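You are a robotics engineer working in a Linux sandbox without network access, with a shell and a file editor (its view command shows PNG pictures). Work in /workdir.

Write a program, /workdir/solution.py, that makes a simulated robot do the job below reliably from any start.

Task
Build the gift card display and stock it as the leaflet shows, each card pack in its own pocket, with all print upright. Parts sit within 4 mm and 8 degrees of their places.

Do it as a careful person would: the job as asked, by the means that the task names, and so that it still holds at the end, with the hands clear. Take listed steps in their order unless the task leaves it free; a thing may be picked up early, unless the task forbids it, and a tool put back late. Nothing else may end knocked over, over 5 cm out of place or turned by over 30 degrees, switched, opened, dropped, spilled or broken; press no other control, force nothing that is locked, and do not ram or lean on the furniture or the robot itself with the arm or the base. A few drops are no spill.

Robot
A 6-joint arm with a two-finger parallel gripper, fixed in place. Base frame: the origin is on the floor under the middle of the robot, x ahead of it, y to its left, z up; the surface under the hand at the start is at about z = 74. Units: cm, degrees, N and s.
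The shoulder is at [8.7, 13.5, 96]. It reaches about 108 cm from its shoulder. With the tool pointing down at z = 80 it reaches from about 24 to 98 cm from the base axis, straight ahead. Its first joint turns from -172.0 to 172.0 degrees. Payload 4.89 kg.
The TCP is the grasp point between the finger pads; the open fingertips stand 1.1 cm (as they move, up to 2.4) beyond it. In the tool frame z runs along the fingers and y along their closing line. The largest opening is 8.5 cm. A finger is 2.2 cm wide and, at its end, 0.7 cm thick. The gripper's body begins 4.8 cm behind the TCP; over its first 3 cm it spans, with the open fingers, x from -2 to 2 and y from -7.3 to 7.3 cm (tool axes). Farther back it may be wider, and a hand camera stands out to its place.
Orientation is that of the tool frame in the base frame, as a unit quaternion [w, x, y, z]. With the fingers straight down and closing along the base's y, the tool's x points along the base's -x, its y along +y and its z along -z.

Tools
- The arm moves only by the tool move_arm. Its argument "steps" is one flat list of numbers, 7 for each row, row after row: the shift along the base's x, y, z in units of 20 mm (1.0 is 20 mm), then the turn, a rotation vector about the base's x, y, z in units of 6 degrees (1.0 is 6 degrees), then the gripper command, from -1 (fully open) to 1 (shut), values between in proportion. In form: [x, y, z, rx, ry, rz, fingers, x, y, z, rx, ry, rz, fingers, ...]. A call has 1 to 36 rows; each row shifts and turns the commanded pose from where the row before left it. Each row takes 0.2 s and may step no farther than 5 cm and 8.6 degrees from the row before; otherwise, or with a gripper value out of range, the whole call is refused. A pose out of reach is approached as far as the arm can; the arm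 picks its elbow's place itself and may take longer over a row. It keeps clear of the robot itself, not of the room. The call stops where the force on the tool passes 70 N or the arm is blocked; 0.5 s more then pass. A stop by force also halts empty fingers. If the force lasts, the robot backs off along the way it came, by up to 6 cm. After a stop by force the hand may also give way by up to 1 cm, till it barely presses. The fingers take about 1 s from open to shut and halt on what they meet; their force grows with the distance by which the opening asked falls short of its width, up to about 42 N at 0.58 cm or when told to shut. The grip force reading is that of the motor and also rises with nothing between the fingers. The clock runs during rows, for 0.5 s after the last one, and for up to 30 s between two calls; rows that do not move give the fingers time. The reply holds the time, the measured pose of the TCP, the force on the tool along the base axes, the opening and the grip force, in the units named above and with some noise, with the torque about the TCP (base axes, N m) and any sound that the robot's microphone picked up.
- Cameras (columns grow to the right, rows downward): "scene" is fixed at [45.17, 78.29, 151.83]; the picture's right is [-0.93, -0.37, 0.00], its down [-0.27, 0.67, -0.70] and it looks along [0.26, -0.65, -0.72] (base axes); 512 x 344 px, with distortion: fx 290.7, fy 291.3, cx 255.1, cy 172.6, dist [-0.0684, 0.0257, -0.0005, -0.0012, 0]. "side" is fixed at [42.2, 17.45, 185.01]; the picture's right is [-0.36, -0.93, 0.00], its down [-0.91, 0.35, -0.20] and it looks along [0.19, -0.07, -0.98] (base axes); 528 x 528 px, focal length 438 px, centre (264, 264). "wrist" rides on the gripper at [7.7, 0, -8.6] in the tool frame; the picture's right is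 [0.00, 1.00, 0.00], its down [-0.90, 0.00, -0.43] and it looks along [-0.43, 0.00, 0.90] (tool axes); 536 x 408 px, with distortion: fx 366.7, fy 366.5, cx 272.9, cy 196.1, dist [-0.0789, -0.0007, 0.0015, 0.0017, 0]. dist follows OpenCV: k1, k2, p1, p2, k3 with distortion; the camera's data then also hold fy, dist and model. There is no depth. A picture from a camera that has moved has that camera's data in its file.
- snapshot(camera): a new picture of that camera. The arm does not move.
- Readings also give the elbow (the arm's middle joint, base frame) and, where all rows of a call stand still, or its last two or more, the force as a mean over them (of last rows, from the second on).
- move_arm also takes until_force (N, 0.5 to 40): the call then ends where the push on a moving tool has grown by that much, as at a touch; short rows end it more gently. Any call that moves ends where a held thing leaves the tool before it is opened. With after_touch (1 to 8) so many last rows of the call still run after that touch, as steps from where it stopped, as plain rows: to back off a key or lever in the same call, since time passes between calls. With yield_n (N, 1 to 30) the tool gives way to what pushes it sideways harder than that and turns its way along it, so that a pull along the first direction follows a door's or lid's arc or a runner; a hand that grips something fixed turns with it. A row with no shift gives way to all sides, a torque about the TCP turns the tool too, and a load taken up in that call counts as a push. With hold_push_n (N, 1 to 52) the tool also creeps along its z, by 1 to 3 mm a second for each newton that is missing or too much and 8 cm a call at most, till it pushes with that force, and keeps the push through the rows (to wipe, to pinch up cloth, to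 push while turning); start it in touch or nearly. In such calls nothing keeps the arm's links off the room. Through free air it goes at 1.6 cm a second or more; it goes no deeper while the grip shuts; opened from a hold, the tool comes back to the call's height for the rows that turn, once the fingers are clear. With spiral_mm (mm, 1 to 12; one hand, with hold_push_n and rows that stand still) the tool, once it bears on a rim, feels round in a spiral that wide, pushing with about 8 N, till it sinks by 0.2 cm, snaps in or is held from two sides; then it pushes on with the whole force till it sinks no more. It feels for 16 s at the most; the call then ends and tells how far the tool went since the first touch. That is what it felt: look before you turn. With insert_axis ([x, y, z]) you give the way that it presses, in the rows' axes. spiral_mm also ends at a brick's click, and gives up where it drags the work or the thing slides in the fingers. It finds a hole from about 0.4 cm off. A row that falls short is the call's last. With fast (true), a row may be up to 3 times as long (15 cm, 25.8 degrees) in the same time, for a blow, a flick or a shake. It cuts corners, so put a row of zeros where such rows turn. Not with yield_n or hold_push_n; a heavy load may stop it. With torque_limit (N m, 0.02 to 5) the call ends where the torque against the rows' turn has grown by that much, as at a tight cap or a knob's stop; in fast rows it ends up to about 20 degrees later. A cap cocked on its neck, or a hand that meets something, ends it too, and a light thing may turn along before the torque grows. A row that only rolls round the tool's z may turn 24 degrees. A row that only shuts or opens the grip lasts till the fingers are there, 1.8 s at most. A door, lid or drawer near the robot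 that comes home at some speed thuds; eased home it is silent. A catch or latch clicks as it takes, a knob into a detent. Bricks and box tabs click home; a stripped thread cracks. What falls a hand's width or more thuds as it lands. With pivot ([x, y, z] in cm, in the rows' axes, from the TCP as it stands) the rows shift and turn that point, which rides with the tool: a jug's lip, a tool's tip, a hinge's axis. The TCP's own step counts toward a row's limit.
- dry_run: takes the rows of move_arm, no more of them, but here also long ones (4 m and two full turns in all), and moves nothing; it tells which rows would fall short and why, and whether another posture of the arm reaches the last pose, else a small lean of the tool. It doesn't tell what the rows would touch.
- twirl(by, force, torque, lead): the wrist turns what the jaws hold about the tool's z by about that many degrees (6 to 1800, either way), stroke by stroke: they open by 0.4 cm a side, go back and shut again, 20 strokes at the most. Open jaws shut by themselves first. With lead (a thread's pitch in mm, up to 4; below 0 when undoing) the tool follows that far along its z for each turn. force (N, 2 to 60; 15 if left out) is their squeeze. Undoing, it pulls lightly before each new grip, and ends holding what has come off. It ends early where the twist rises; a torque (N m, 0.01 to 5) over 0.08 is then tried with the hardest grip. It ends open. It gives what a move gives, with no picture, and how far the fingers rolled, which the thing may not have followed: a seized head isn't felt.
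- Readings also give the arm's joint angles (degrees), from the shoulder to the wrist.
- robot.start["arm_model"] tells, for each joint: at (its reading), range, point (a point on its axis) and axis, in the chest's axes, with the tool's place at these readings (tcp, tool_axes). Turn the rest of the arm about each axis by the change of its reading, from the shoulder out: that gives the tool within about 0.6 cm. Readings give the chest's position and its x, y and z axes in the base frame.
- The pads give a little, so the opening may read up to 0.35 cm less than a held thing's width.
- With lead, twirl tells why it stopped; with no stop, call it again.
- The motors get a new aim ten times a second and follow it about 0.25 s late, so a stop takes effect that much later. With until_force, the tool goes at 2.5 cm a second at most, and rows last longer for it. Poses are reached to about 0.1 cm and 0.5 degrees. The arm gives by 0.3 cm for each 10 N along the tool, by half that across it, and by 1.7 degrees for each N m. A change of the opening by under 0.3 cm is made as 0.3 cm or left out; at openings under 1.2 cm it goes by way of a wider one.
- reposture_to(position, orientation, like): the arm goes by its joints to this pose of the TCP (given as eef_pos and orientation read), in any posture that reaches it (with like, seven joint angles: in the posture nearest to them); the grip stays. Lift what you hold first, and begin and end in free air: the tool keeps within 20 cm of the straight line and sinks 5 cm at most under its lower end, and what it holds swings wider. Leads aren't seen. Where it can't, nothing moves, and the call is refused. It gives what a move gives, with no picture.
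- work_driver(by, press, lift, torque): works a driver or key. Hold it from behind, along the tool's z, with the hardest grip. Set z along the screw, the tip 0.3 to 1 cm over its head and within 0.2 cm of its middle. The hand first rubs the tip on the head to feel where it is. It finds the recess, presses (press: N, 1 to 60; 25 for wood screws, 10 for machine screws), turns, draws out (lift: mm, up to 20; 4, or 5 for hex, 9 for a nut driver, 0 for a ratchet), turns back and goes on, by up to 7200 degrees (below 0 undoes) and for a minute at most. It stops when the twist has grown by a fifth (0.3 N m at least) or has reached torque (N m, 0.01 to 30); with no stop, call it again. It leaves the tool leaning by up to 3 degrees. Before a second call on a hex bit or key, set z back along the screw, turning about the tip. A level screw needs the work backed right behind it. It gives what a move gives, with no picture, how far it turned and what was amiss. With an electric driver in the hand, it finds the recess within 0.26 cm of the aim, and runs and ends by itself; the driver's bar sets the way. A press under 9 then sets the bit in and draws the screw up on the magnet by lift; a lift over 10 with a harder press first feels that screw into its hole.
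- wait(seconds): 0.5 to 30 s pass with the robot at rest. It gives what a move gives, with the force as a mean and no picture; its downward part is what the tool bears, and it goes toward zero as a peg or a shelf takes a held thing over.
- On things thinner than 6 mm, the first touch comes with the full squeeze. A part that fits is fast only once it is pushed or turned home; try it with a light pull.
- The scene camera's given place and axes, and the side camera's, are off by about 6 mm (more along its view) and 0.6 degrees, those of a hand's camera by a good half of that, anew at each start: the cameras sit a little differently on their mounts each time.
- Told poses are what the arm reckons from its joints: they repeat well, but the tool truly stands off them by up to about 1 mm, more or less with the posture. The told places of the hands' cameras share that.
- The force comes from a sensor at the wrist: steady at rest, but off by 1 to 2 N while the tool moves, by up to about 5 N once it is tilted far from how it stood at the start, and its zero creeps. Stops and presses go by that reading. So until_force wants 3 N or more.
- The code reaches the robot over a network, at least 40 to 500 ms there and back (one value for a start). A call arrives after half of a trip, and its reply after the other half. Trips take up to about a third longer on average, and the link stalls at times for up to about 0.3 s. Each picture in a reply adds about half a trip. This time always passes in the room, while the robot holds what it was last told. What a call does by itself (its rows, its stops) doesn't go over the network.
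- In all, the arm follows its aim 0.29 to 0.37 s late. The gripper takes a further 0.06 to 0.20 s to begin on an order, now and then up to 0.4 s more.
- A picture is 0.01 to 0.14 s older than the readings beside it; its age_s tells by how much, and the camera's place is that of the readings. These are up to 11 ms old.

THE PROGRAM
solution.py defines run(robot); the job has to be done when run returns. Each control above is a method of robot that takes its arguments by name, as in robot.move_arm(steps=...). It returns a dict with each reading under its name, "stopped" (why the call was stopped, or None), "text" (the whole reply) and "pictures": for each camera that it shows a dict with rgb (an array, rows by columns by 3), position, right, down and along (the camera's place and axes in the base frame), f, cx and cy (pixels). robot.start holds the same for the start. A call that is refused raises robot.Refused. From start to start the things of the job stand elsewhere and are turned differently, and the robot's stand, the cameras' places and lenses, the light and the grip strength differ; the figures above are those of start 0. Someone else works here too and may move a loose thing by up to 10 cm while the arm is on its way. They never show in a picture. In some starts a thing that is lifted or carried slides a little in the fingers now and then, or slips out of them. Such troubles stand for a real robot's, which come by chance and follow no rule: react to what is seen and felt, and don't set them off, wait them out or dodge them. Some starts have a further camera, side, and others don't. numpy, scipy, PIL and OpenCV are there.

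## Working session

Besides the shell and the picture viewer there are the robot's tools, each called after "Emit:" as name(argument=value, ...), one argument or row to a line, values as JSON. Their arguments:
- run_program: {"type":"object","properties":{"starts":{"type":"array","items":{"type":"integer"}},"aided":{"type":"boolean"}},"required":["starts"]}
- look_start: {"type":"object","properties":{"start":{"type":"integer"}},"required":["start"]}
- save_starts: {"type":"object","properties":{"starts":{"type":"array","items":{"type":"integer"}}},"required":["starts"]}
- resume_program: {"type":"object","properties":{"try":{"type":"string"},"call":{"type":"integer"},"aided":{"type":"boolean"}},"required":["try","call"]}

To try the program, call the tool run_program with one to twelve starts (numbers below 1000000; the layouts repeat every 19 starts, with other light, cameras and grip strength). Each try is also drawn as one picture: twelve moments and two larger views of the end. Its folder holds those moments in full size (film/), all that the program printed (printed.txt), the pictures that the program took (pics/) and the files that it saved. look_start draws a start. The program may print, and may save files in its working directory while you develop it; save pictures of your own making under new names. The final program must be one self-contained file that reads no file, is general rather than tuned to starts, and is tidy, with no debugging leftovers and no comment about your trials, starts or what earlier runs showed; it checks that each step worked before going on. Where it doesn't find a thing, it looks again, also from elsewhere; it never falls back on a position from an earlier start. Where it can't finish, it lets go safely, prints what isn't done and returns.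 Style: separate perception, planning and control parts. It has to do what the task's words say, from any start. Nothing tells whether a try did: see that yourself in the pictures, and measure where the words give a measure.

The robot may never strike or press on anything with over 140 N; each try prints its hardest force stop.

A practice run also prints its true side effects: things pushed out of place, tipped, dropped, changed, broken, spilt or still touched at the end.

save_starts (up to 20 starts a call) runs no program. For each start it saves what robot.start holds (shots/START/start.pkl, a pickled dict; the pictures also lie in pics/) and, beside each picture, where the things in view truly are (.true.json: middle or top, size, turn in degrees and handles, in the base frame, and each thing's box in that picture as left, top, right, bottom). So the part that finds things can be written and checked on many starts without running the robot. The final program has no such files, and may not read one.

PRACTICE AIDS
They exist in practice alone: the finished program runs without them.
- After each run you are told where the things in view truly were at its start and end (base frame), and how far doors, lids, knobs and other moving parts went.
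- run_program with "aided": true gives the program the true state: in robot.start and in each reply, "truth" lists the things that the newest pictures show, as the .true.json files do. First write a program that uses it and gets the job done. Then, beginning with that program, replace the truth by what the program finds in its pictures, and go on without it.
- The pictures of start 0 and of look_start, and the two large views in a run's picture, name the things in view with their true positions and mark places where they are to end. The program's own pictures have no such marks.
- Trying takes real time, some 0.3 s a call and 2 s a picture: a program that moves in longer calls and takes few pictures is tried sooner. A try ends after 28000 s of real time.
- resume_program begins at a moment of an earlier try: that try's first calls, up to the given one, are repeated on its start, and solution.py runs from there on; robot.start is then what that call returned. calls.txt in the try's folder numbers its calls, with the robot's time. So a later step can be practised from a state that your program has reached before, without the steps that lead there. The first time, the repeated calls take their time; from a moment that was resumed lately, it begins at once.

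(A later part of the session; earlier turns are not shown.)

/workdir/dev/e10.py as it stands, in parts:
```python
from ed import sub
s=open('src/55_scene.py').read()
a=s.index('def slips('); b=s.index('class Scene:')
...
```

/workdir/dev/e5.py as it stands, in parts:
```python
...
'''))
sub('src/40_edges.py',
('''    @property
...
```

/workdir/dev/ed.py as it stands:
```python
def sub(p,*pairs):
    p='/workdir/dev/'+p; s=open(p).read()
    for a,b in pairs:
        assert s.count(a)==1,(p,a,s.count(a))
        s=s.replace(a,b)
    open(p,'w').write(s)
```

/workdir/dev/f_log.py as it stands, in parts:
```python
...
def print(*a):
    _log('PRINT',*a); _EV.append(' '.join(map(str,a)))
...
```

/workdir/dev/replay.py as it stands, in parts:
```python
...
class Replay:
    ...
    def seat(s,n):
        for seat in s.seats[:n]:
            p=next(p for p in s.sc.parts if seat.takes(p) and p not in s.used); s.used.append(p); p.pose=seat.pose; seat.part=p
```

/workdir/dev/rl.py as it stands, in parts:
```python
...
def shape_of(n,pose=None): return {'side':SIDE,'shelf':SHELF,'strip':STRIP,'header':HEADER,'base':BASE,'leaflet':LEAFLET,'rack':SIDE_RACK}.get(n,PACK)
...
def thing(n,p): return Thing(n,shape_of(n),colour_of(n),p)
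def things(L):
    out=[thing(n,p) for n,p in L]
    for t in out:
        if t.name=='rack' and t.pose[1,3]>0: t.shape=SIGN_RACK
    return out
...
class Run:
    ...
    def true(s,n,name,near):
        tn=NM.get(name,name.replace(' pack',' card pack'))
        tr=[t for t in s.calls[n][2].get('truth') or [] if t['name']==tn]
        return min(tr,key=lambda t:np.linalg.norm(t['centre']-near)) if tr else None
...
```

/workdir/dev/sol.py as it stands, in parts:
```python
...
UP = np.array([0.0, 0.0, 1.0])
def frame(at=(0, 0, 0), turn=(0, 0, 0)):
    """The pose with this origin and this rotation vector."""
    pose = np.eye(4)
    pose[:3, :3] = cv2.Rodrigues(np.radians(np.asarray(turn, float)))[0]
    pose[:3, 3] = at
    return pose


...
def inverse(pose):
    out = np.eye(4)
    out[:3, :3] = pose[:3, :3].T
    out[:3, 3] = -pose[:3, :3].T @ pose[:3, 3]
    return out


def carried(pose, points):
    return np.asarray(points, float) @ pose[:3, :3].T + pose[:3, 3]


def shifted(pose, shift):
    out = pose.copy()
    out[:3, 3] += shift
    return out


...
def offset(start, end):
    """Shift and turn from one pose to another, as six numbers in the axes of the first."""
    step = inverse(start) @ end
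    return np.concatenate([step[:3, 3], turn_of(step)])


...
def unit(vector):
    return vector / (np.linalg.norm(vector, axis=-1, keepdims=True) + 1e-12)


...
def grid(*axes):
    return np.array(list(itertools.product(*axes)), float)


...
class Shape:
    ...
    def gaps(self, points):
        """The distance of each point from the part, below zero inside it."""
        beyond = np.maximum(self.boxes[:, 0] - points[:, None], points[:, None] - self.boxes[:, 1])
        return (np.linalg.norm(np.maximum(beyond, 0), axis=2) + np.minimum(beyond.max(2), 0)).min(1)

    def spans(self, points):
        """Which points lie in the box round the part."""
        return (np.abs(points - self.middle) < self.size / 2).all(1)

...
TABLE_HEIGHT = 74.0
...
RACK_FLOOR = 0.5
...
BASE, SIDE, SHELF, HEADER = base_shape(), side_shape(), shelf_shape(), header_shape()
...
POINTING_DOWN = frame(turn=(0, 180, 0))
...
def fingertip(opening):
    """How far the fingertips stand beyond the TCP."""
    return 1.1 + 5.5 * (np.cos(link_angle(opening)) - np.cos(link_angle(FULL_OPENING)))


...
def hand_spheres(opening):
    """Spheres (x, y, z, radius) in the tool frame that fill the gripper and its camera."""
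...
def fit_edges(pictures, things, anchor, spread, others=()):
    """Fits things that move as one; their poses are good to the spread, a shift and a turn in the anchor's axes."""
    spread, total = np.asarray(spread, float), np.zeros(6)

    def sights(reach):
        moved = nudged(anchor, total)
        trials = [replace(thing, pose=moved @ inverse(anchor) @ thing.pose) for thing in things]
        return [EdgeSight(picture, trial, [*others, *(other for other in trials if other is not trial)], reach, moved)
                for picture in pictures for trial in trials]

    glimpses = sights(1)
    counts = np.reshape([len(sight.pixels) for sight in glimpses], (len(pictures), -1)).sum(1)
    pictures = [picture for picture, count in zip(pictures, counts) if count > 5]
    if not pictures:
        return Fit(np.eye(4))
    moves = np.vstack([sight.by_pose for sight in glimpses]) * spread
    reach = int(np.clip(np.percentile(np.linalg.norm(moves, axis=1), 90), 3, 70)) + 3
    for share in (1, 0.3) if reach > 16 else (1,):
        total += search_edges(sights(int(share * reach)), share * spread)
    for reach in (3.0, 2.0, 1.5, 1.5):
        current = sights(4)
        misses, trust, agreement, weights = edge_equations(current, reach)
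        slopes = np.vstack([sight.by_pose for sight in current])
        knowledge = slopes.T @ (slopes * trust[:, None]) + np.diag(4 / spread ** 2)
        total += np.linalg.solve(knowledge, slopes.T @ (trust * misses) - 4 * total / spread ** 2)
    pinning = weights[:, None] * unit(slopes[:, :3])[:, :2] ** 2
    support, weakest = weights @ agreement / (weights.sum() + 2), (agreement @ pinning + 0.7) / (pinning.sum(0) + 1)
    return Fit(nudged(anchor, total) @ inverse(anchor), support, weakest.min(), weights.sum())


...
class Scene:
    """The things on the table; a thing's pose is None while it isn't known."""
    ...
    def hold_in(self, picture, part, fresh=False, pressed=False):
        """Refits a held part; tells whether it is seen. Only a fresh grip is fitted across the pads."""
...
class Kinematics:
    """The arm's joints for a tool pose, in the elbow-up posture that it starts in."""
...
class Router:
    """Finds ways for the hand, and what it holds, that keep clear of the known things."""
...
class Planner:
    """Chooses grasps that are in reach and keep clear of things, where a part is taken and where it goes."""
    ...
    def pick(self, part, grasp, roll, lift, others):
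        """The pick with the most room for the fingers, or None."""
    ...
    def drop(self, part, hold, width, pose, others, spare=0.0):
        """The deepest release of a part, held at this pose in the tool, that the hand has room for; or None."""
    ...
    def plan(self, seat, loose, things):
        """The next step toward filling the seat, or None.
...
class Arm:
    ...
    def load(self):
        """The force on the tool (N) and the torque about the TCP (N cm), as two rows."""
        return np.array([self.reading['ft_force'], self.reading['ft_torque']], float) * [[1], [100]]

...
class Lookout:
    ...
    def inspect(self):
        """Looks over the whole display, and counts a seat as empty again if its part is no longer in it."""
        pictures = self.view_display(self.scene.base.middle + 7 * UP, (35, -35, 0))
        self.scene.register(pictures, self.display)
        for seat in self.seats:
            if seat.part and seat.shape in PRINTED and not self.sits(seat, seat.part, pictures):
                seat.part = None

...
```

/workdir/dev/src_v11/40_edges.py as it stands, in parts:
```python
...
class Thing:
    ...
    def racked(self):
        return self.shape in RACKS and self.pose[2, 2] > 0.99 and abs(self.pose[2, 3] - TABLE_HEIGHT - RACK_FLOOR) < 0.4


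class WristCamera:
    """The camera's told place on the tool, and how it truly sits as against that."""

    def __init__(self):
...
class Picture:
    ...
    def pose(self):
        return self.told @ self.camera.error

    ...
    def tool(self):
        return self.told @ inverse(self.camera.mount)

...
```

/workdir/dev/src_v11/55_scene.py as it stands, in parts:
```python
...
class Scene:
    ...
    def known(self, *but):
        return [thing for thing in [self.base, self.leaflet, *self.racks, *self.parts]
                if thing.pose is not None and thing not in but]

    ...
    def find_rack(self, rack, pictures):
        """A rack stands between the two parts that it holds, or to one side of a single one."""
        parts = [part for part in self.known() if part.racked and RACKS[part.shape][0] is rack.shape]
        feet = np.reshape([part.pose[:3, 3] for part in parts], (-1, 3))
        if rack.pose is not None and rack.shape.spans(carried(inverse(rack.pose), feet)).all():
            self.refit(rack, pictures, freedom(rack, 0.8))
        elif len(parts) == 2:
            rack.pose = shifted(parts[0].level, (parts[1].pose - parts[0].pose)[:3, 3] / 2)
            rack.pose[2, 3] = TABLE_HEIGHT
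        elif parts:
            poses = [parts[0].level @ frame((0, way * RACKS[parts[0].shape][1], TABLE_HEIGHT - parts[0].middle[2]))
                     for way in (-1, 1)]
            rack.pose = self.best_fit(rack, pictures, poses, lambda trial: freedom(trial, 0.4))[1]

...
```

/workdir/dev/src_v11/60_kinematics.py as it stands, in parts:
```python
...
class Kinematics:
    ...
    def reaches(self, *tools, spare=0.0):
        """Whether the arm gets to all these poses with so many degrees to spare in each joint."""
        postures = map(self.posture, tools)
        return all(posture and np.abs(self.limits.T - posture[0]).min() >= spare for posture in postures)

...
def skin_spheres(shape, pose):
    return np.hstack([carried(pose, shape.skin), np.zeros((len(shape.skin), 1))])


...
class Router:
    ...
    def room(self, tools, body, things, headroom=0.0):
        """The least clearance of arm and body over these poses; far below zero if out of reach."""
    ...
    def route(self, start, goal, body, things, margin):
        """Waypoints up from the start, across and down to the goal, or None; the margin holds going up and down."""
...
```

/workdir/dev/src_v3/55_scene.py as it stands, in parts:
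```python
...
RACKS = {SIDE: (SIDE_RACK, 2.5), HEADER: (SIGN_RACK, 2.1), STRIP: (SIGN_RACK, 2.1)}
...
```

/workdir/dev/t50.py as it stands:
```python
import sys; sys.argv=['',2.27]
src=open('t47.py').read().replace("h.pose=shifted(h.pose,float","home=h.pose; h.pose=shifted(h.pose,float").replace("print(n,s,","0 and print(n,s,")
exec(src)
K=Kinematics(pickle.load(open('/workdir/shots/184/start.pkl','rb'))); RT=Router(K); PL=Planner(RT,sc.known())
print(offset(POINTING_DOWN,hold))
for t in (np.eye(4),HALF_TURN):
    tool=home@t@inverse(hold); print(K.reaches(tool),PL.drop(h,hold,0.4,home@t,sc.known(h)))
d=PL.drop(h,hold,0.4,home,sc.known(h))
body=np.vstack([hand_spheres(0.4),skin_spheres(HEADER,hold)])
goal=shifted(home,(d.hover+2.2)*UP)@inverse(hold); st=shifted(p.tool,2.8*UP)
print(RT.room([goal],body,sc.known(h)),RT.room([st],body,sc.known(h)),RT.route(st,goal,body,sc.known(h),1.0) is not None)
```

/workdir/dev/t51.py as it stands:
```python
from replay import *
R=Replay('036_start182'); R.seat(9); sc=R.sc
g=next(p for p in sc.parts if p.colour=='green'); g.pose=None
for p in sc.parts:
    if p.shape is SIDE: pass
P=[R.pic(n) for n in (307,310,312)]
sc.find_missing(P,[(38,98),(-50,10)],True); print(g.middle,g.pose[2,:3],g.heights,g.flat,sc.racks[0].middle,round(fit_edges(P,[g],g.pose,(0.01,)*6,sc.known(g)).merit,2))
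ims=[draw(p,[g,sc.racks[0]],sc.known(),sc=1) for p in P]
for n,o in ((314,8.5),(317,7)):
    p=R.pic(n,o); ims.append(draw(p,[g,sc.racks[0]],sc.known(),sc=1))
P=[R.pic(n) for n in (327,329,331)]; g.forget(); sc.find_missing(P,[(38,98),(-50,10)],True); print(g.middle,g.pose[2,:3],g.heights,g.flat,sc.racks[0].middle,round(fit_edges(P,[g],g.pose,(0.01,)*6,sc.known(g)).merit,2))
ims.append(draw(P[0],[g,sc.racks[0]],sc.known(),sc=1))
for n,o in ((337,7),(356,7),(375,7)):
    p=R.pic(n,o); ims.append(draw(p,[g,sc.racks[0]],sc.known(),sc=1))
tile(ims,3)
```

View /workdir/view/a.png

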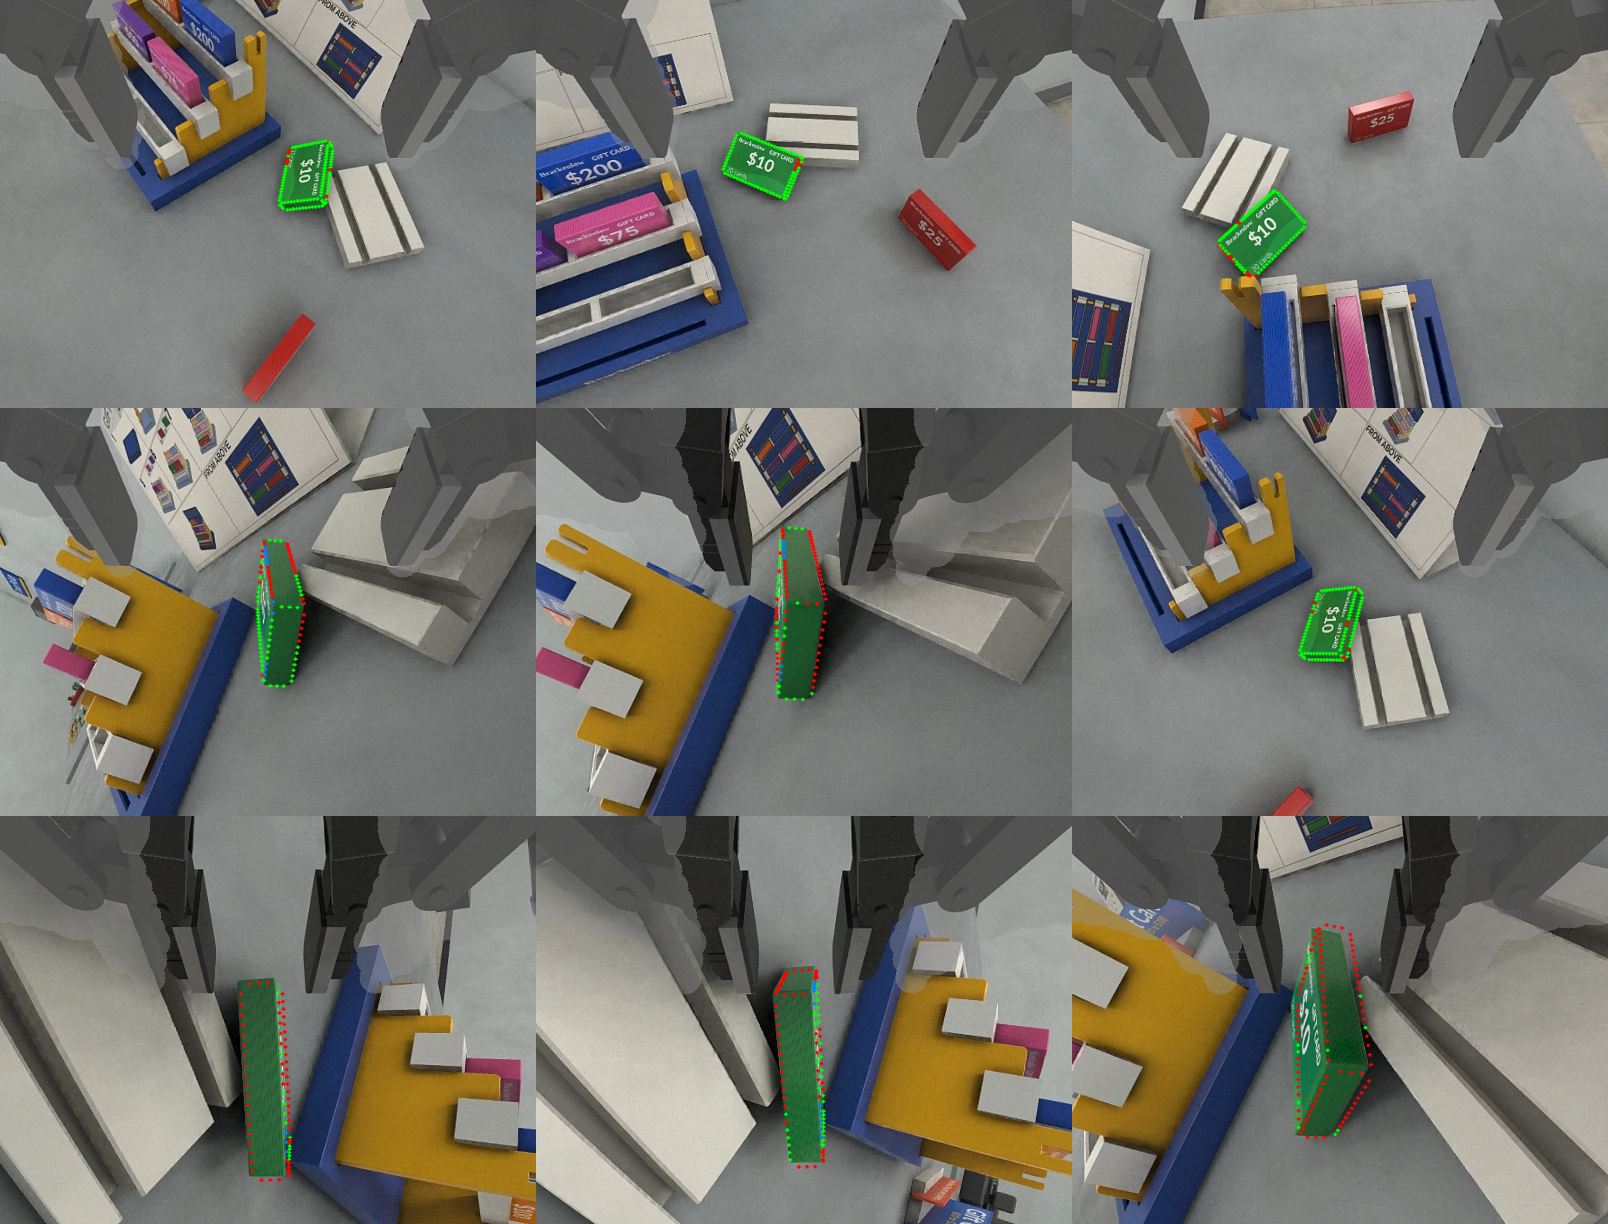

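```bash
cd /workdir/dev && cat > e11.py <<'E'
from ed import sub
sub('src/40_edges.py',
('''        return self.shape in RACKS and self.pose[2, 2] > 0.99 and abs(self.pose[2, 3] - TABLE_HEIGHT - RACK_FLOOR) < 0.4
''','''        return self.shape in RACKS and self.pose[2, 2] > 0.99 and abs(self.pose[2, 3] - TABLE_HEIGHT - RACK_FLOOR) < 0.4

    def holds(self, part):
        """Whether the foot of a part stands in it."""
        return self.shape.spans(carried(inverse(self.pose), [part.pose[:3, 3]])).all()
'''))
sub('src/55_scene.py',
('''        parts = [part for part in self.known() if part.racked and RACKS[part.shape][0] is rack.shape]
        feet = np.reshape([part.pose[:3, 3] for part in parts], (-1, 3))
        if rack.pose is not None and rack.shape.spans(carried(inverse(rack.pose), feet)).all():
''','''        parts = [part for part in self.known()
                 if part.racked and RACKS[part.shape][0] is rack.shape and not self.base.holds(part)]
        if rack.pose is not None and all(map(rack.holds, parts)):
'''))
E
PYTHONPATH=. python e11.py && cat >> t51.py <<'E'
K=Kinematics(pickle.load(open('/workdir/shots/182/start.pkl','rb'))); PL=Planner(Router(K),sc.known())
import time; t=time.time(); tr=PL.plan(R.seats[9],[p for p in sc.parts if p not in R.used],sc.known())
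print(type(tr).__name__,tr and (tr.part.name,getattr(tr,'seat',None) and tr.seat.name,offset(POINTING_DOWN,tr.pick.grasp.tips),tr.pick.roll,tr.pick.opening,tr.pick.lift),time.time()-t)
E
OMP_NUM_THREADS=1 python t51.py; cat > t52.py <<'E'
from rl import *
D=pickle.load(open('hold.pkl','rb'))
for run,name,steps in D:
    prev=None; sh=shape_of(name)
    for k,s in enumerate(steps):
        if s['truth'] is None: continue
        p=s['pic']; pads=p.tool@frame((0,0,fingertip(p.opening)-0.8)); ahead=unit(np.cross(pads[:3,1],UP)); pads[:3,0],pads[:3,2]=ahead,np.cross(ahead,pads[:3,1])
        c=carried(inverse(p.tool),s['truth'][0]); tilt=s['truth'][1]
        if k==0: prev=carried(inverse(p.tool)@s['was'],sh.middle),0.0,False
        if prev is not None and not s['pressed'] and not prev[2] and not s['after']:
            d=(inverse(pads)@p.tool)[:3,:3]@(c-prev[0]); lever=carried(inverse(pads),s['truth'][0])[0]
            if np.abs(d[[0,2]]).max()>0.3: print(run,name,s['n'],'F' if k==0 else '-',d[[0,2]].round(2),'tilt',round(prev[1],1),round(tilt,1),'lever',round(lever,1))
        prev=c,tilt,s['pressed']
E
OMP_NUM_THREADS=1 python t52.py
```

```text
[ 75.18  -23.08   76.148] [0.    0.869 0.494] (np.float64(0.13915106569615432), np.float64(4.157726418147931)) False [ 78.099 -31.141  75.08 ] 1.31
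[ 75.146 -23.042  76.142] [0.007 0.867 0.499] (np.float64(0.0942214244172277), np.float64(4.189695053179619)) False [ 78.089 -31.106  75.047] 1.27
Transfer ('green pack', 'free spot', array([  -0.   ,    0.228,   -2.7  ,  -41.769, -100.84 ,  100.84 ]), 6, np.float64(6.540000000000001), 1.3) 11.016362190246582
011_start40 side 37 - [ 0.02 -0.67] tilt 0.0 1.5 lever -1.6
011_start43 side 37 - [ 0.02 -0.75] tilt 0.0 1.5 lever -1.6
011_start43 side 84 F [ 0.01 -1.91] tilt 0.0 0.0 lever -1.6
011_start43 side 86 - [-0.02 -0.36] tilt 0.0 0.4 lever -1.6
011_start43 shelf 167 - [-0.04 -0.54] tilt 0.0 0.0 lever -0.0
011_start48 shelf 120 - [ 0.02 -0.32] tilt 0.0 0.5 lever 0.0
011_start50 blue pack 187 - [-0.01 -0.65] tilt 0.0 -0.0 lever -0.1
011_start52 pink pack 322 - [ 0.13 -0.5 ] tilt -0.0 0.0 lever -0.0
012_start40 green pack 1267 - [-0.   -0.55] tilt 0.0 -0.0 lever -0.1
012_start46 red pack 601 F [-0.33 -0.07] tilt 0.0 0.7 lever 2.9
012_start52 side 80 - [ 0.38 -0.12] tilt -39.2 0.4 lever 1.5
012_start52 shelf 216 - [ 0.17 -0.49] tilt -1.5 49.4 lever 0.7
012_start52 pink pack 543 F [ 0.07 -0.32] tilt 0.0 12.0 lever -0.1
012_start55 shelf 181 - [ 0.32 -0.31] tilt -1.5 49.1 lever 0.7
012_start55 green pack 598 - [ 0.07 -0.5 ] tilt -25.3 21.3 lever 0.8
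016_start61 shelf 170 - [ 0.07 -0.4 ] tilt 0.0 0.5 lever 0.0
016_start68 green pack 270 - [ 0.12 -0.66] tilt 0.0 -0.0 lever -0.0
016_start73 red pack 376 - [ 0.01 -0.36] tilt 21.3 3.3 lever 3.2
016_start73 strip 429 F [ 0.12 -0.35] tilt 0.0 0.7 lever 2.2
018_start86 shelf 152 - [-0.02 -0.41] tilt 0.0 0.3 lever 0.1
020_start110 side 37 - [-0.04 -0.55] tilt 0.0 1.1 lever -1.7
020_start110 side 63 - [-0.03 -0.69] tilt -0.0 1.1 lever -1.7
020_start110 green pack 342 - [ 0.07 -0.41] tilt 0.0 0.7 lever -0.0
020_start112 side 35 F [-0.02 -1.6 ] tilt 0.0 0.0 lever -1.7
020_start112 side 37 - [ 0.03 -0.6 ] tilt 0.0 -0.0 lever -1.7
020_start112 orange pack 179 - [ 0.05 -0.61] tilt 0.0 0.7 lever -0.0
020_start112 purple pack 278 - [-0.19 -0.4 ] tilt 21.3 -0.0 lever 3.1
020_start112 pink pack 416 - [ 0.02 -0.67] tilt -25.3 -24.0 lever -0.0
020_start112 pink pack 477 - [-0.35  0.04] tilt 21.3 2.7 lever -3.6
020_start116 side 37 - [ 0.03 -0.5 ] tilt -0.0 0.4 lever -1.6
020_start116 orange pack 162 - [-0.03 -0.64] tilt 0.0 0.7 lever -0.0
020_start116 red pack 299 - [-0.08 -0.74] tilt 0.0 0.7 lever -0.0
020_start116 header 325 - [-0.2 -0.6] tilt -0.0 4.2 lever 6.7
020_start116 header 368 F [ 0.92 -0.13] tilt 0.0 3.4 lever 6.3
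020_start116 header 379 - [0.46 0.85] tilt 5.1 3.9 lever 5.9
020_start118 blue pack 183 - [-0.06 -0.46] tilt 0.0 0.7 lever -0.3
020_start118 purple pack 206 - [-0.12 -0.69] tilt 0.0 -0.0 lever -0.1
```

```bash
cd /workdir/dev && cat > t53.py <<'E'
from rl import *
import multiprocessing as mp, collections, time
D=pickle.load(open('hold.pkl','rb'))
def padsof(p):
    pads=p.tool@frame((0,0,fingertip(p.opening)-0.8)); ahead=unit(np.cross(pads[:3,1],UP)); pads[:3,0],pads[:3,2]=ahead,np.cross(ahead,pads[:3,1]); return pads
old=sol.slips
def mk(sd,comb,up,al=0.3):
    def f(shape,hold,fresh,pressed):
        lever,still=carried(hold,shape.balance)[0],np.zeros(3)
        yield still,0,(0.08 if fresh else 0.02,0.06,0.2),0
        if fresh: yield still,0,(0.25,0.25,0.2),0.07
        if abs(lever)<1.2:
            yield from((-s*UP,0,(0.08,0.3,0.2),0.07+0.06*s) for s in np.arange(0.3,2.2,0.3))
        else:
            yield from((-0.1*UP,np.sign(lever)*p,(0.05,0.15,2),0.12+0.003*p) for p in(1.5,4,7))
            if comb: yield from((-0.55*UP,np.sign(lever)*p,(0.05,0.25,2),comb+0.003*p) for p in(1.5,4))
            if sd: yield from((-s*UP,0,(al,0.3,0.2),sd+0.06*s) for s in np.arange(0.6,2.2,0.3) if fresh or not comb)
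        for p in range(-16,17,4):
            yield still,p,(0.1,0.2,2),(0.12 if pressed else 0.22)+(0.003+up*(not pressed and p*lever<0 and abs(lever)>1.2))*abs(p)
        shifts=grid(np.arange(-7.2,7.3,0.6),[0],np.arange(-4.2,0.7,0.6))
        if WIDE:
          for s in () if fresh else shifts[shape.gaps(carried(inverse(hold),-shifts))<1.0]: yield s,0,(0.35,0.35,3),0.5
    return f
WIDE=False
V={'v0':mk(0,0,0),'v1':mk(0.15,0,0.01),'v2':mk(0.1,0.15,0.01),'v3':mk(0.1,0.13,0.01,0.2),'v4':mk(0.07,0.12,0.01,0.3)}
if len(sys.argv)>1: exec(open(sys.argv[1]).read())
def job(i):
    run,name,steps=D[i]; sc=Scene(); part=thing(name,steps[0]['was']); hold=None; out=[]; rng=np.random.default_rng(i)
    for k,s in enumerate(steps[:3]):
        if s['pressed'] or s['truth'] is None: break
        p=s['pic']; smooth=cv2.GaussianBlur(p.rgb.astype(np.float32),(0,0),0.6)
        p.slopes=[cv2.Scharr(smooth,cv2.CV_32F,*o).astype(np.int16) for o in((1,0),(0,1))]
        oth=things(s['others']); sc.known=lambda *a:oth
        if hold is not None: part.pose=p.tool@hold
        sol.slips=V['v0']; sc.hold_in(p,part,fresh=k==0); hold=inverse(p.tool)@part.pose; true=part.pose; pads=padsof(p)
        lever=carried(inverse(pads)@true,part.shape.balance)[0]
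        if abs(lever)<1.3 or abs(true[2,2])<0.9 or np.linalg.norm(s['truth'][0]-part.middle)>0.3: break
        if k<2:
          for case in ('none','pivot','both','slide','long') :
            if case=='long' and k: continue
            sl,pv,al={'none':(0,0,0),'pivot':(0.1,rng.uniform(2,7),0),'both':(rng.uniform(.35,.75),rng.uniform(1.5,5),0),'slide':(rng.uniform(.35,.75),rng.uniform(0,.7),0),'long':(rng.uniform(.8,2.2),rng.uniform(0,.7),rng.uniform(-.3,.3))}[case]
            n=rng.normal(size=3)*((0.06,0.05,0.15) if k==0 else (0.015,0.03,0.08))
            prior=pads@inverse(frame((al+n[0],0,-sl+n[1]),(0,np.sign(lever)*pv+n[2],0)))@inverse(pads)@true
            for v,f in V.items():
                sol.slips=f; t=replace(part,pose=prior); sc.hold_in(p,t,fresh=k==0); o=offset(true,t.pose)
                out.append((name.split()[-1],'F' if k==0 else '-',case,v,abs(o[0]),abs(o[2]),abs(o[4])))
        p.slopes=None; p.cache={}
        if k==1: break
    return out
idx=[i for i in range(len(D)) if D[i][1] in('header','strip') or 'pack' in D[i][1]]
with mp.Pool(2) as P: res=sum(P.map(job,idx,1),[])
T=collections.defaultdict(lambda:collections.defaultdict(list))
for r in res: T[r[:3]][r[3]].append(r[4:])
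for k in sorted(T):
    print(k,len(T[k]['v0']),' '.join(f"{v}: {sum(e[0]>0.3 or e[1]>0.5 or e[2]>2 for e in x):2d}/{sum(e[0]>0.7 or e[1]>1 or e[2]>5 for e in x):<2d}" for v,x in T[k].items()))
E
time OMP_NUM_THREADS=1 python t53.py
```

```text
('header', '-', 'both') 29 v0: 11/2  v1: 11/0  v2:  3/0  v3:  2/0  v4:  2/0 
('header', '-', 'none') 29 v0:  0/0  v1:  0/0  v2:  1/0  v3:  2/0  v4:  2/0 
('header', '-', 'pivot') 29 v0:  0/0  v1:  0/0  v2:  0/0  v3:  0/0  v4:  0/0 
('header', '-', 'slide') 29 v0: 12/3  v1:  7/1  v2:  5/0  v3:  4/0  v4:  4/0 
('header', 'F', 'both') 30 v0: 17/6  v1: 17/5  v2:  5/2  v3:  3/2  v4:  3/2 
('header', 'F', 'long') 30 v0: 30/24 v1: 10/6  v2: 10/6  v3: 10/5  v4:  9/4 
('header', 'F', 'none') 30 v0:  0/0  v1:  0/0  v2:  0/0  v3:  0/0  v4:  0/0 
('header', 'F', 'pivot') 30 v0:  4/0  v1:  4/0  v2:  4/0  v3:  4/0  v4:  4/0 
('header', 'F', 'slide') 30 v0: 13/1  v1: 11/1  v2:  7/0  v3:  7/0  v4:  7/0 
('pack', '-', 'both') 5 v0:  4/0  v1:  5/0  v2:  0/0  v3:  0/0  v4:  0/0 
('pack', '-', 'none') 5 v0:  0/0  v1:  0/0  v2:  0/0  v3:  0/0  v4:  0/0 
('pack', '-', 'pivot') 5 v0:  0/0  v1:  0/0  v2:  0/0  v3:  0/0  v4:  0/0 
('pack', '-', 'slide') 5 v0:  5/0  v1:  2/0  v2:  0/0  v3:  0/0  v4:  0/0 
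('pack', 'F', 'both') 5 v0:  3/0  v1:  2/0  v2:  0/0  v3:  0/0  v4:  0/0 
('pack', 'F', 'long') 5 v0:  5/5  v1:  0/0  v2:  0/0  v3:  0/0  v4:  0/0 
('pack', 'F', 'none') 5 v0:  0/0  v1:  0/0  v2:  0/0  v3:  0/0  v4:  0/0 
('pack', 'F', 'pivot') 5 v0:  1/0  v1:  1/0  v2:  1/0  v3:  1/0  v4:  1/0 
('pack', 'F', 'slide') 5 v0:  2/0  v1:  0/0  v2:  1/0  v3:  1/0  v4:  1/0 
('strip', '-', 'both') 32 v0:  9/0  v1:  9/0  v2:  6/0  v3:  3/0  v4:  3/0 
('strip', '-', 'none') 32 v0:  0/0  v1:  0/0  v2:  0/0  v3:  0/0  v4:  0/0 
('strip', '-', 'pivot') 32 v0:  0/0  v1:  0/0  v2:  0/0  v3:  0/0  v4:  0/0 
('strip', '-', 'slide') 32 v0: 14/1  v1:  7/0  v2:  5/0  v3:  5/0  v4:  5/0 
('strip', 'F', 'both') 34 v0: 13/2  v1: 13/1  v2:  7/0  v3:  7/0  v4:  8/0 
('strip', 'F', 'long') 34 v0: 34/28 v1: 24/12 v2: 24/9  v3: 24/12 v4: 24/9 
('strip', 'F', 'none') 34 v0:  0/0  v1:  0/0  v2:  0/0  v3:  0/0  v4:  0/0 
('strip', 'F', 'pivot') 34 v0: 10/9  v1: 10/9  v2: 10/8  v3: 10/8  v4: 12/10
('strip', 'F', 'slide') 34 v0: 22/0  v1: 20/0  v2: 20/0  v3: 20/0  v4: 19/0 
real	5m6.537s
user	9m44.358s
sys	0m5.699s
```

```bash
cd /workdir/dev && cat >> t50.py <<'E'
print('---'); pads=frame((0,0,fingertip(0.4)-0.8))
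for pv in (-12,-8,-4,0,4,8,12):
    H=pads@frame(turn=(0,pv,0))@inverse(pads)@hold; d=PL.drop(h,H,0.4,home,sc.known(h)); r=None
    if d:
        body=np.vstack([hand_spheres(0.4),skin_spheres(HEADER,H)]); goal=shifted(home,(d.hover+2.2)*UP)@inverse(H)
        r=[(round(RT.room([shifted(p.tool,u*UP)],body,sc.known(h)),2),[RT.route(shifted(p.tool,u*UP),goal,body,sc.known(h),m) is not None for m in(1,.5)]) for u in (2.8,)]
    print(pv,round(offset(POINTING_DOWN,H)[3],1),K.reaches(home@inverse(H)),d is not None,r)
print(home[:3,3],K.origin)
E
OMP_NUM_THREADS=1 python t50.py | sed -n '/---/,$p'; sed -n '1,/^class Router/p' src/60_kinematics.py
```

```text
---
-12 25.1 False False None
-8 18.9 False False None
-4 12.6 True False None
0 6.4 True True [(np.float64(1.06), [True, True])]
4 0.1 True True [(np.float64(0.4), [True, True])]
8 -6.2 True True [(np.float64(0.02), [True, True])]
12 -12.5 True True [(np.float64(0.32), [True, True])]
[92.71  34.945 74.441] [ 6.01  0.01 96.01]
# ======================================================================================
# Planning: reach, clearance and routes
# ======================================================================================

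class Kinematics:
    """The arm's joints for a tool pose, in the elbow-up posture that it starts in."""

    CLEAR_OF_ITSELF = np.array([(-90, 165), (-90, 107), (11, 156), (-60, 250), (16, 146), (-172, 172)])

    def __init__(self, start):
        model = start['arm_model']
        joints = [i for i, axis in enumerate(model['axis']) if np.linalg.norm(axis) > 0.5]
        points = np.array(model['point'], float)[joints] + start['chest position']
        across = np.array(model['axis'][joints[1]], float)
        tcp, along = np.array(model['tcp']) + start['chest position'], np.array(model['tool_axes'][2])
        self.hand = (tcp - points[4]) @ along
        wrist = tcp - self.hand * along
        self.origin = np.array([points[0, 0], points[0, 1], points[1, 2]])
        self.aside = (wrist - self.origin) @ across
        self.upper, self.fore, self.link = (np.linalg.norm(np.cross(end - start, across)) for start, end in
                                            ((points[1], points[2]), (points[2], points[3]), (points[3], wrist)))
        ranges = np.array(model['range'], float)[joints]
        self.limits = np.clip(self.CLEAR_OF_ITSELF, ranges[:, :1] + 3, ranges[:, 1:] - 3)

    def posture(self, tool):
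        """Joint angles and spheres that fill the links, or None where the pose is out of reach."""
        along = tool[:3, 2]
        wrist = tool[:3, 3] - self.hand * along - self.origin
        radius = np.hypot(wrist[0], wrist[1])
        if radius < self.aside + 8:
            return None
        heading = np.arctan2(wrist[1], wrist[0]) - np.arcsin(self.aside / radius)
        ahead = np.array([np.cos(heading), np.sin(heading), 0])
        across = np.array([-ahead[1], ahead[0], 0])
        forward, rise = along @ ahead, along[2]
        link = unit(forward * UP - rise * ahead)
        fore_end = wrist - self.link * link - self.aside * across
        cosine = (fore_end @ fore_end - self.upper ** 2 - self.fore ** 2) / (2 * self.upper * self.fore)
        if abs(cosine) > 1 or abs(along @ across) > 0.96:
            return None
        bend = np.arccos(cosine)
        lean = np.arctan2(fore_end @ ahead, fore_end[2]) - np.arctan2(self.fore * np.sin(bend),
                                                                      self.upper + self.fore * cosine)
        angles = np.degrees([heading, lean, bend, lean + bend + np.pi / 2 - np.arctan2(link @ ahead, link[2]),
                             np.arccos(along @ across), np.arctan2(tool[:3, 1] @ link, -tool[:3, 0] @ link)])
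        if (angles < self.limits[:, 0]).any() or (angles > self.limits[:, 1]).any():
            return None
        elbow = self.upper * (np.sin(lean) * ahead + np.cos(lean) * UP)
        side = self.aside * across
        centres = np.vstack([np.linspace(elbow / 2, elbow, 5) + side, np.linspace(elbow, fore_end, 9),
                             np.linspace(fore_end + side / 2, fore_end + side, 2), [wrist - 5 * link, wrist]])
        return angles, np.hstack([centres + self.origin, np.full((len(centres), 1), 6.2)])

    def reaches(self, *tools, spare=0.0):
        """Whether the arm gets to all these poses with so many degrees to spare in each joint."""
        postures = map(self.posture, tools)
        return all(posture and np.abs(self.limits.T - posture[0]).min() >= spare for posture in postures)

    def attitude(self, tool):
        """The tool's tilt from straight down, and its spin counted as the wrist would wind it."""
        axis = np.cross(-UP, tool[:3, 2])
        tilt = unit(axis) * angle_between(-UP, tool[:3, 2])
        level = frame(turn=-tilt) @ tool @ POINTING_DOWN
        spin = np.degrees(np.arctan2(level[1, 0], level[0, 0]))
        posture = self.posture(tool)
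        unwound = posture[0][0] - posture[0][5] if posture else np.degrees(np.arctan2(tool[1, 3], tool[0, 3]))
        return np.append(tilt, unwound + wrapped(spin - unwound))

    def between(self, start, end, shares):
        """Poses along the straight way from one pose to another."""
        first, last = self.attitude(start), self.attitude(end)
        poses = []
        for share in shares:
            attitude = first + share * (last - first)
            place = start[:3, 3] + share * (end[:3, 3] - start[:3, 3])
            poses.append(frame(place, attitude[:3]) @ frame(turn=attitude[3] * UP) @ POINTING_DOWN)
        return poses

    def span(self, start, end, shift, turn):
        """How many steps of this shift and turn lie between two poses."""
        change = self.attitude(end) - self.attitude(start)
        return max(np.linalg.norm(end[:3, 3] - start[:3, 3]) / shift,
                   (np.linalg.norm(change[:3]) + abs(change[3])) / turn)


def placed(pose, spheres):
    return np.hstack([carried(pose, spheres[:, :3]), spheres[:, 3:]])


def skin_spheres(shape, pose):
    return np.hstack([carried(pose, shape.skin), np.zeros((len(shape.skin), 1))])


def clearance(spheres, things, enough=6.0):
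    """The least distance from the spheres to the things, capped at what is enough."""
    least = enough
    for thing in things:
        shape = thing.shape
        local = carried(inverse(thing.pose), spheres[:, :3])
        rough = np.linalg.norm(np.maximum(np.abs(local - shape.middle) - shape.size / 2, 0), axis=1)
        near = rough - spheres[:, 3] < least
        if near.any():
            least = min(least, (shape.gaps(local[near]) - spheres[near, 3]).min())
    return least


def lowest(spheres):
    return (spheres[:, 2] - spheres[:, 3]).min()


class Router:
```

```bash
cd /workdir/dev && cat > x53.py <<'E'
import inspect
_src=inspect.getsource(sol.fit_edges).replace("(pinning.sum(0) + 1)","(np.maximum(pinning.sum(0),FLOOR[0]) + 1)")
sol.FLOOR=[0]; exec(_src,sol.__dict__)
def fl(f,v):
    def g(*a):
        sol.FLOOR[0]=v; return f(*a)
    return g
V={'v0':fl(V['v0'],0),'v3':fl(V['v3'],0),'v5':fl(V['v3'],6),'v6':fl(mk(0.1,0.15,0.02,0.25),6)}
E
time OMP_NUM_THREADS=1 python t53.py x53.py
```

```text
('header', '-', 'both') 29 v0: 11/2  v3:  2/0  v5:  2/0  v6:  3/0 
('header', '-', 'none') 29 v0:  0/0  v3:  2/0  v5:  2/0  v6:  1/0 
('header', '-', 'pivot') 29 v0:  0/0  v3:  0/0  v5:  0/0  v6:  0/0 
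('header', '-', 'slide') 29 v0: 12/3  v3:  4/0  v5:  5/0  v6:  6/0 
('header', 'F', 'both') 30 v0: 17/6  v3:  3/2  v5:  2/1  v6:  4/1 
('header', 'F', 'long') 30 v0: 30/24 v3: 10/5  v5: 11/6  v6: 12/7 
('header', 'F', 'none') 30 v0:  0/0  v3:  0/0  v5:  0/0  v6:  0/0 
('header', 'F', 'pivot') 30 v0:  4/0  v3:  4/0  v5:  4/0  v6:  4/0 
('header', 'F', 'slide') 30 v0: 13/1  v3:  7/0  v5:  7/0  v6:  7/0 
('pack', '-', 'both') 5 v0:  4/0  v3:  0/0  v5:  0/0  v6:  0/0 
('pack', '-', 'none') 5 v0:  0/0  v3:  0/0  v5:  0/0  v6:  0/0 
('pack', '-', 'pivot') 5 v0:  0/0  v3:  0/0  v5:  0/0  v6:  0/0 
('pack', '-', 'slide') 5 v0:  5/0  v3:  0/0  v5:  0/0  v6:  0/0 
('pack', 'F', 'both') 5 v0:  3/0  v3:  0/0  v5:  1/0  v6:  1/0 
('pack', 'F', 'long') 5 v0:  5/5  v3:  0/0  v5:  0/0  v6:  0/0 
('pack', 'F', 'none') 5 v0:  0/0  v3:  0/0  v5:  0/0  v6:  0/0 
('pack', 'F', 'pivot') 5 v0:  1/0  v3:  1/0  v5:  1/0  v6:  1/0 
('pack', 'F', 'slide') 5 v0:  2/0  v3:  1/0  v5:  1/0  v6:  1/0 
('strip', '-', 'both') 32 v0:  9/0  v3:  3/0  v5:  3/0  v6:  6/0 
('strip', '-', 'none') 32 v0:  0/0  v3:  0/0  v5:  0/0  v6:  0/0 
('strip', '-', 'pivot') 32 v0:  0/0  v3:  0/0  v5:  0/0  v6:  0/0 
('strip', '-', 'slide') 32 v0: 14/1  v3:  5/0  v5:  5/0  v6:  5/0 
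('strip', 'F', 'both') 34 v0: 13/2  v3:  7/0  v5:  7/0  v6:  7/0 
('strip', 'F', 'long') 34 v0: 34/28 v3: 24/12 v5: 25/12 v6: 25/10
('strip', 'F', 'none') 34 v0:  0/0  v3:  0/0  v5:  0/0  v6:  0/0 
('strip', 'F', 'pivot') 34 v0: 10/9  v3: 10/8  v5:  8/6  v6:  8/6 
('strip', 'F', 'slide') 34 v0: 22/0  v3: 20/0  v5: 20/0  v6: 20/0 
real	4m14.743s
user	8m5.141s
sys	0m5.688s
```

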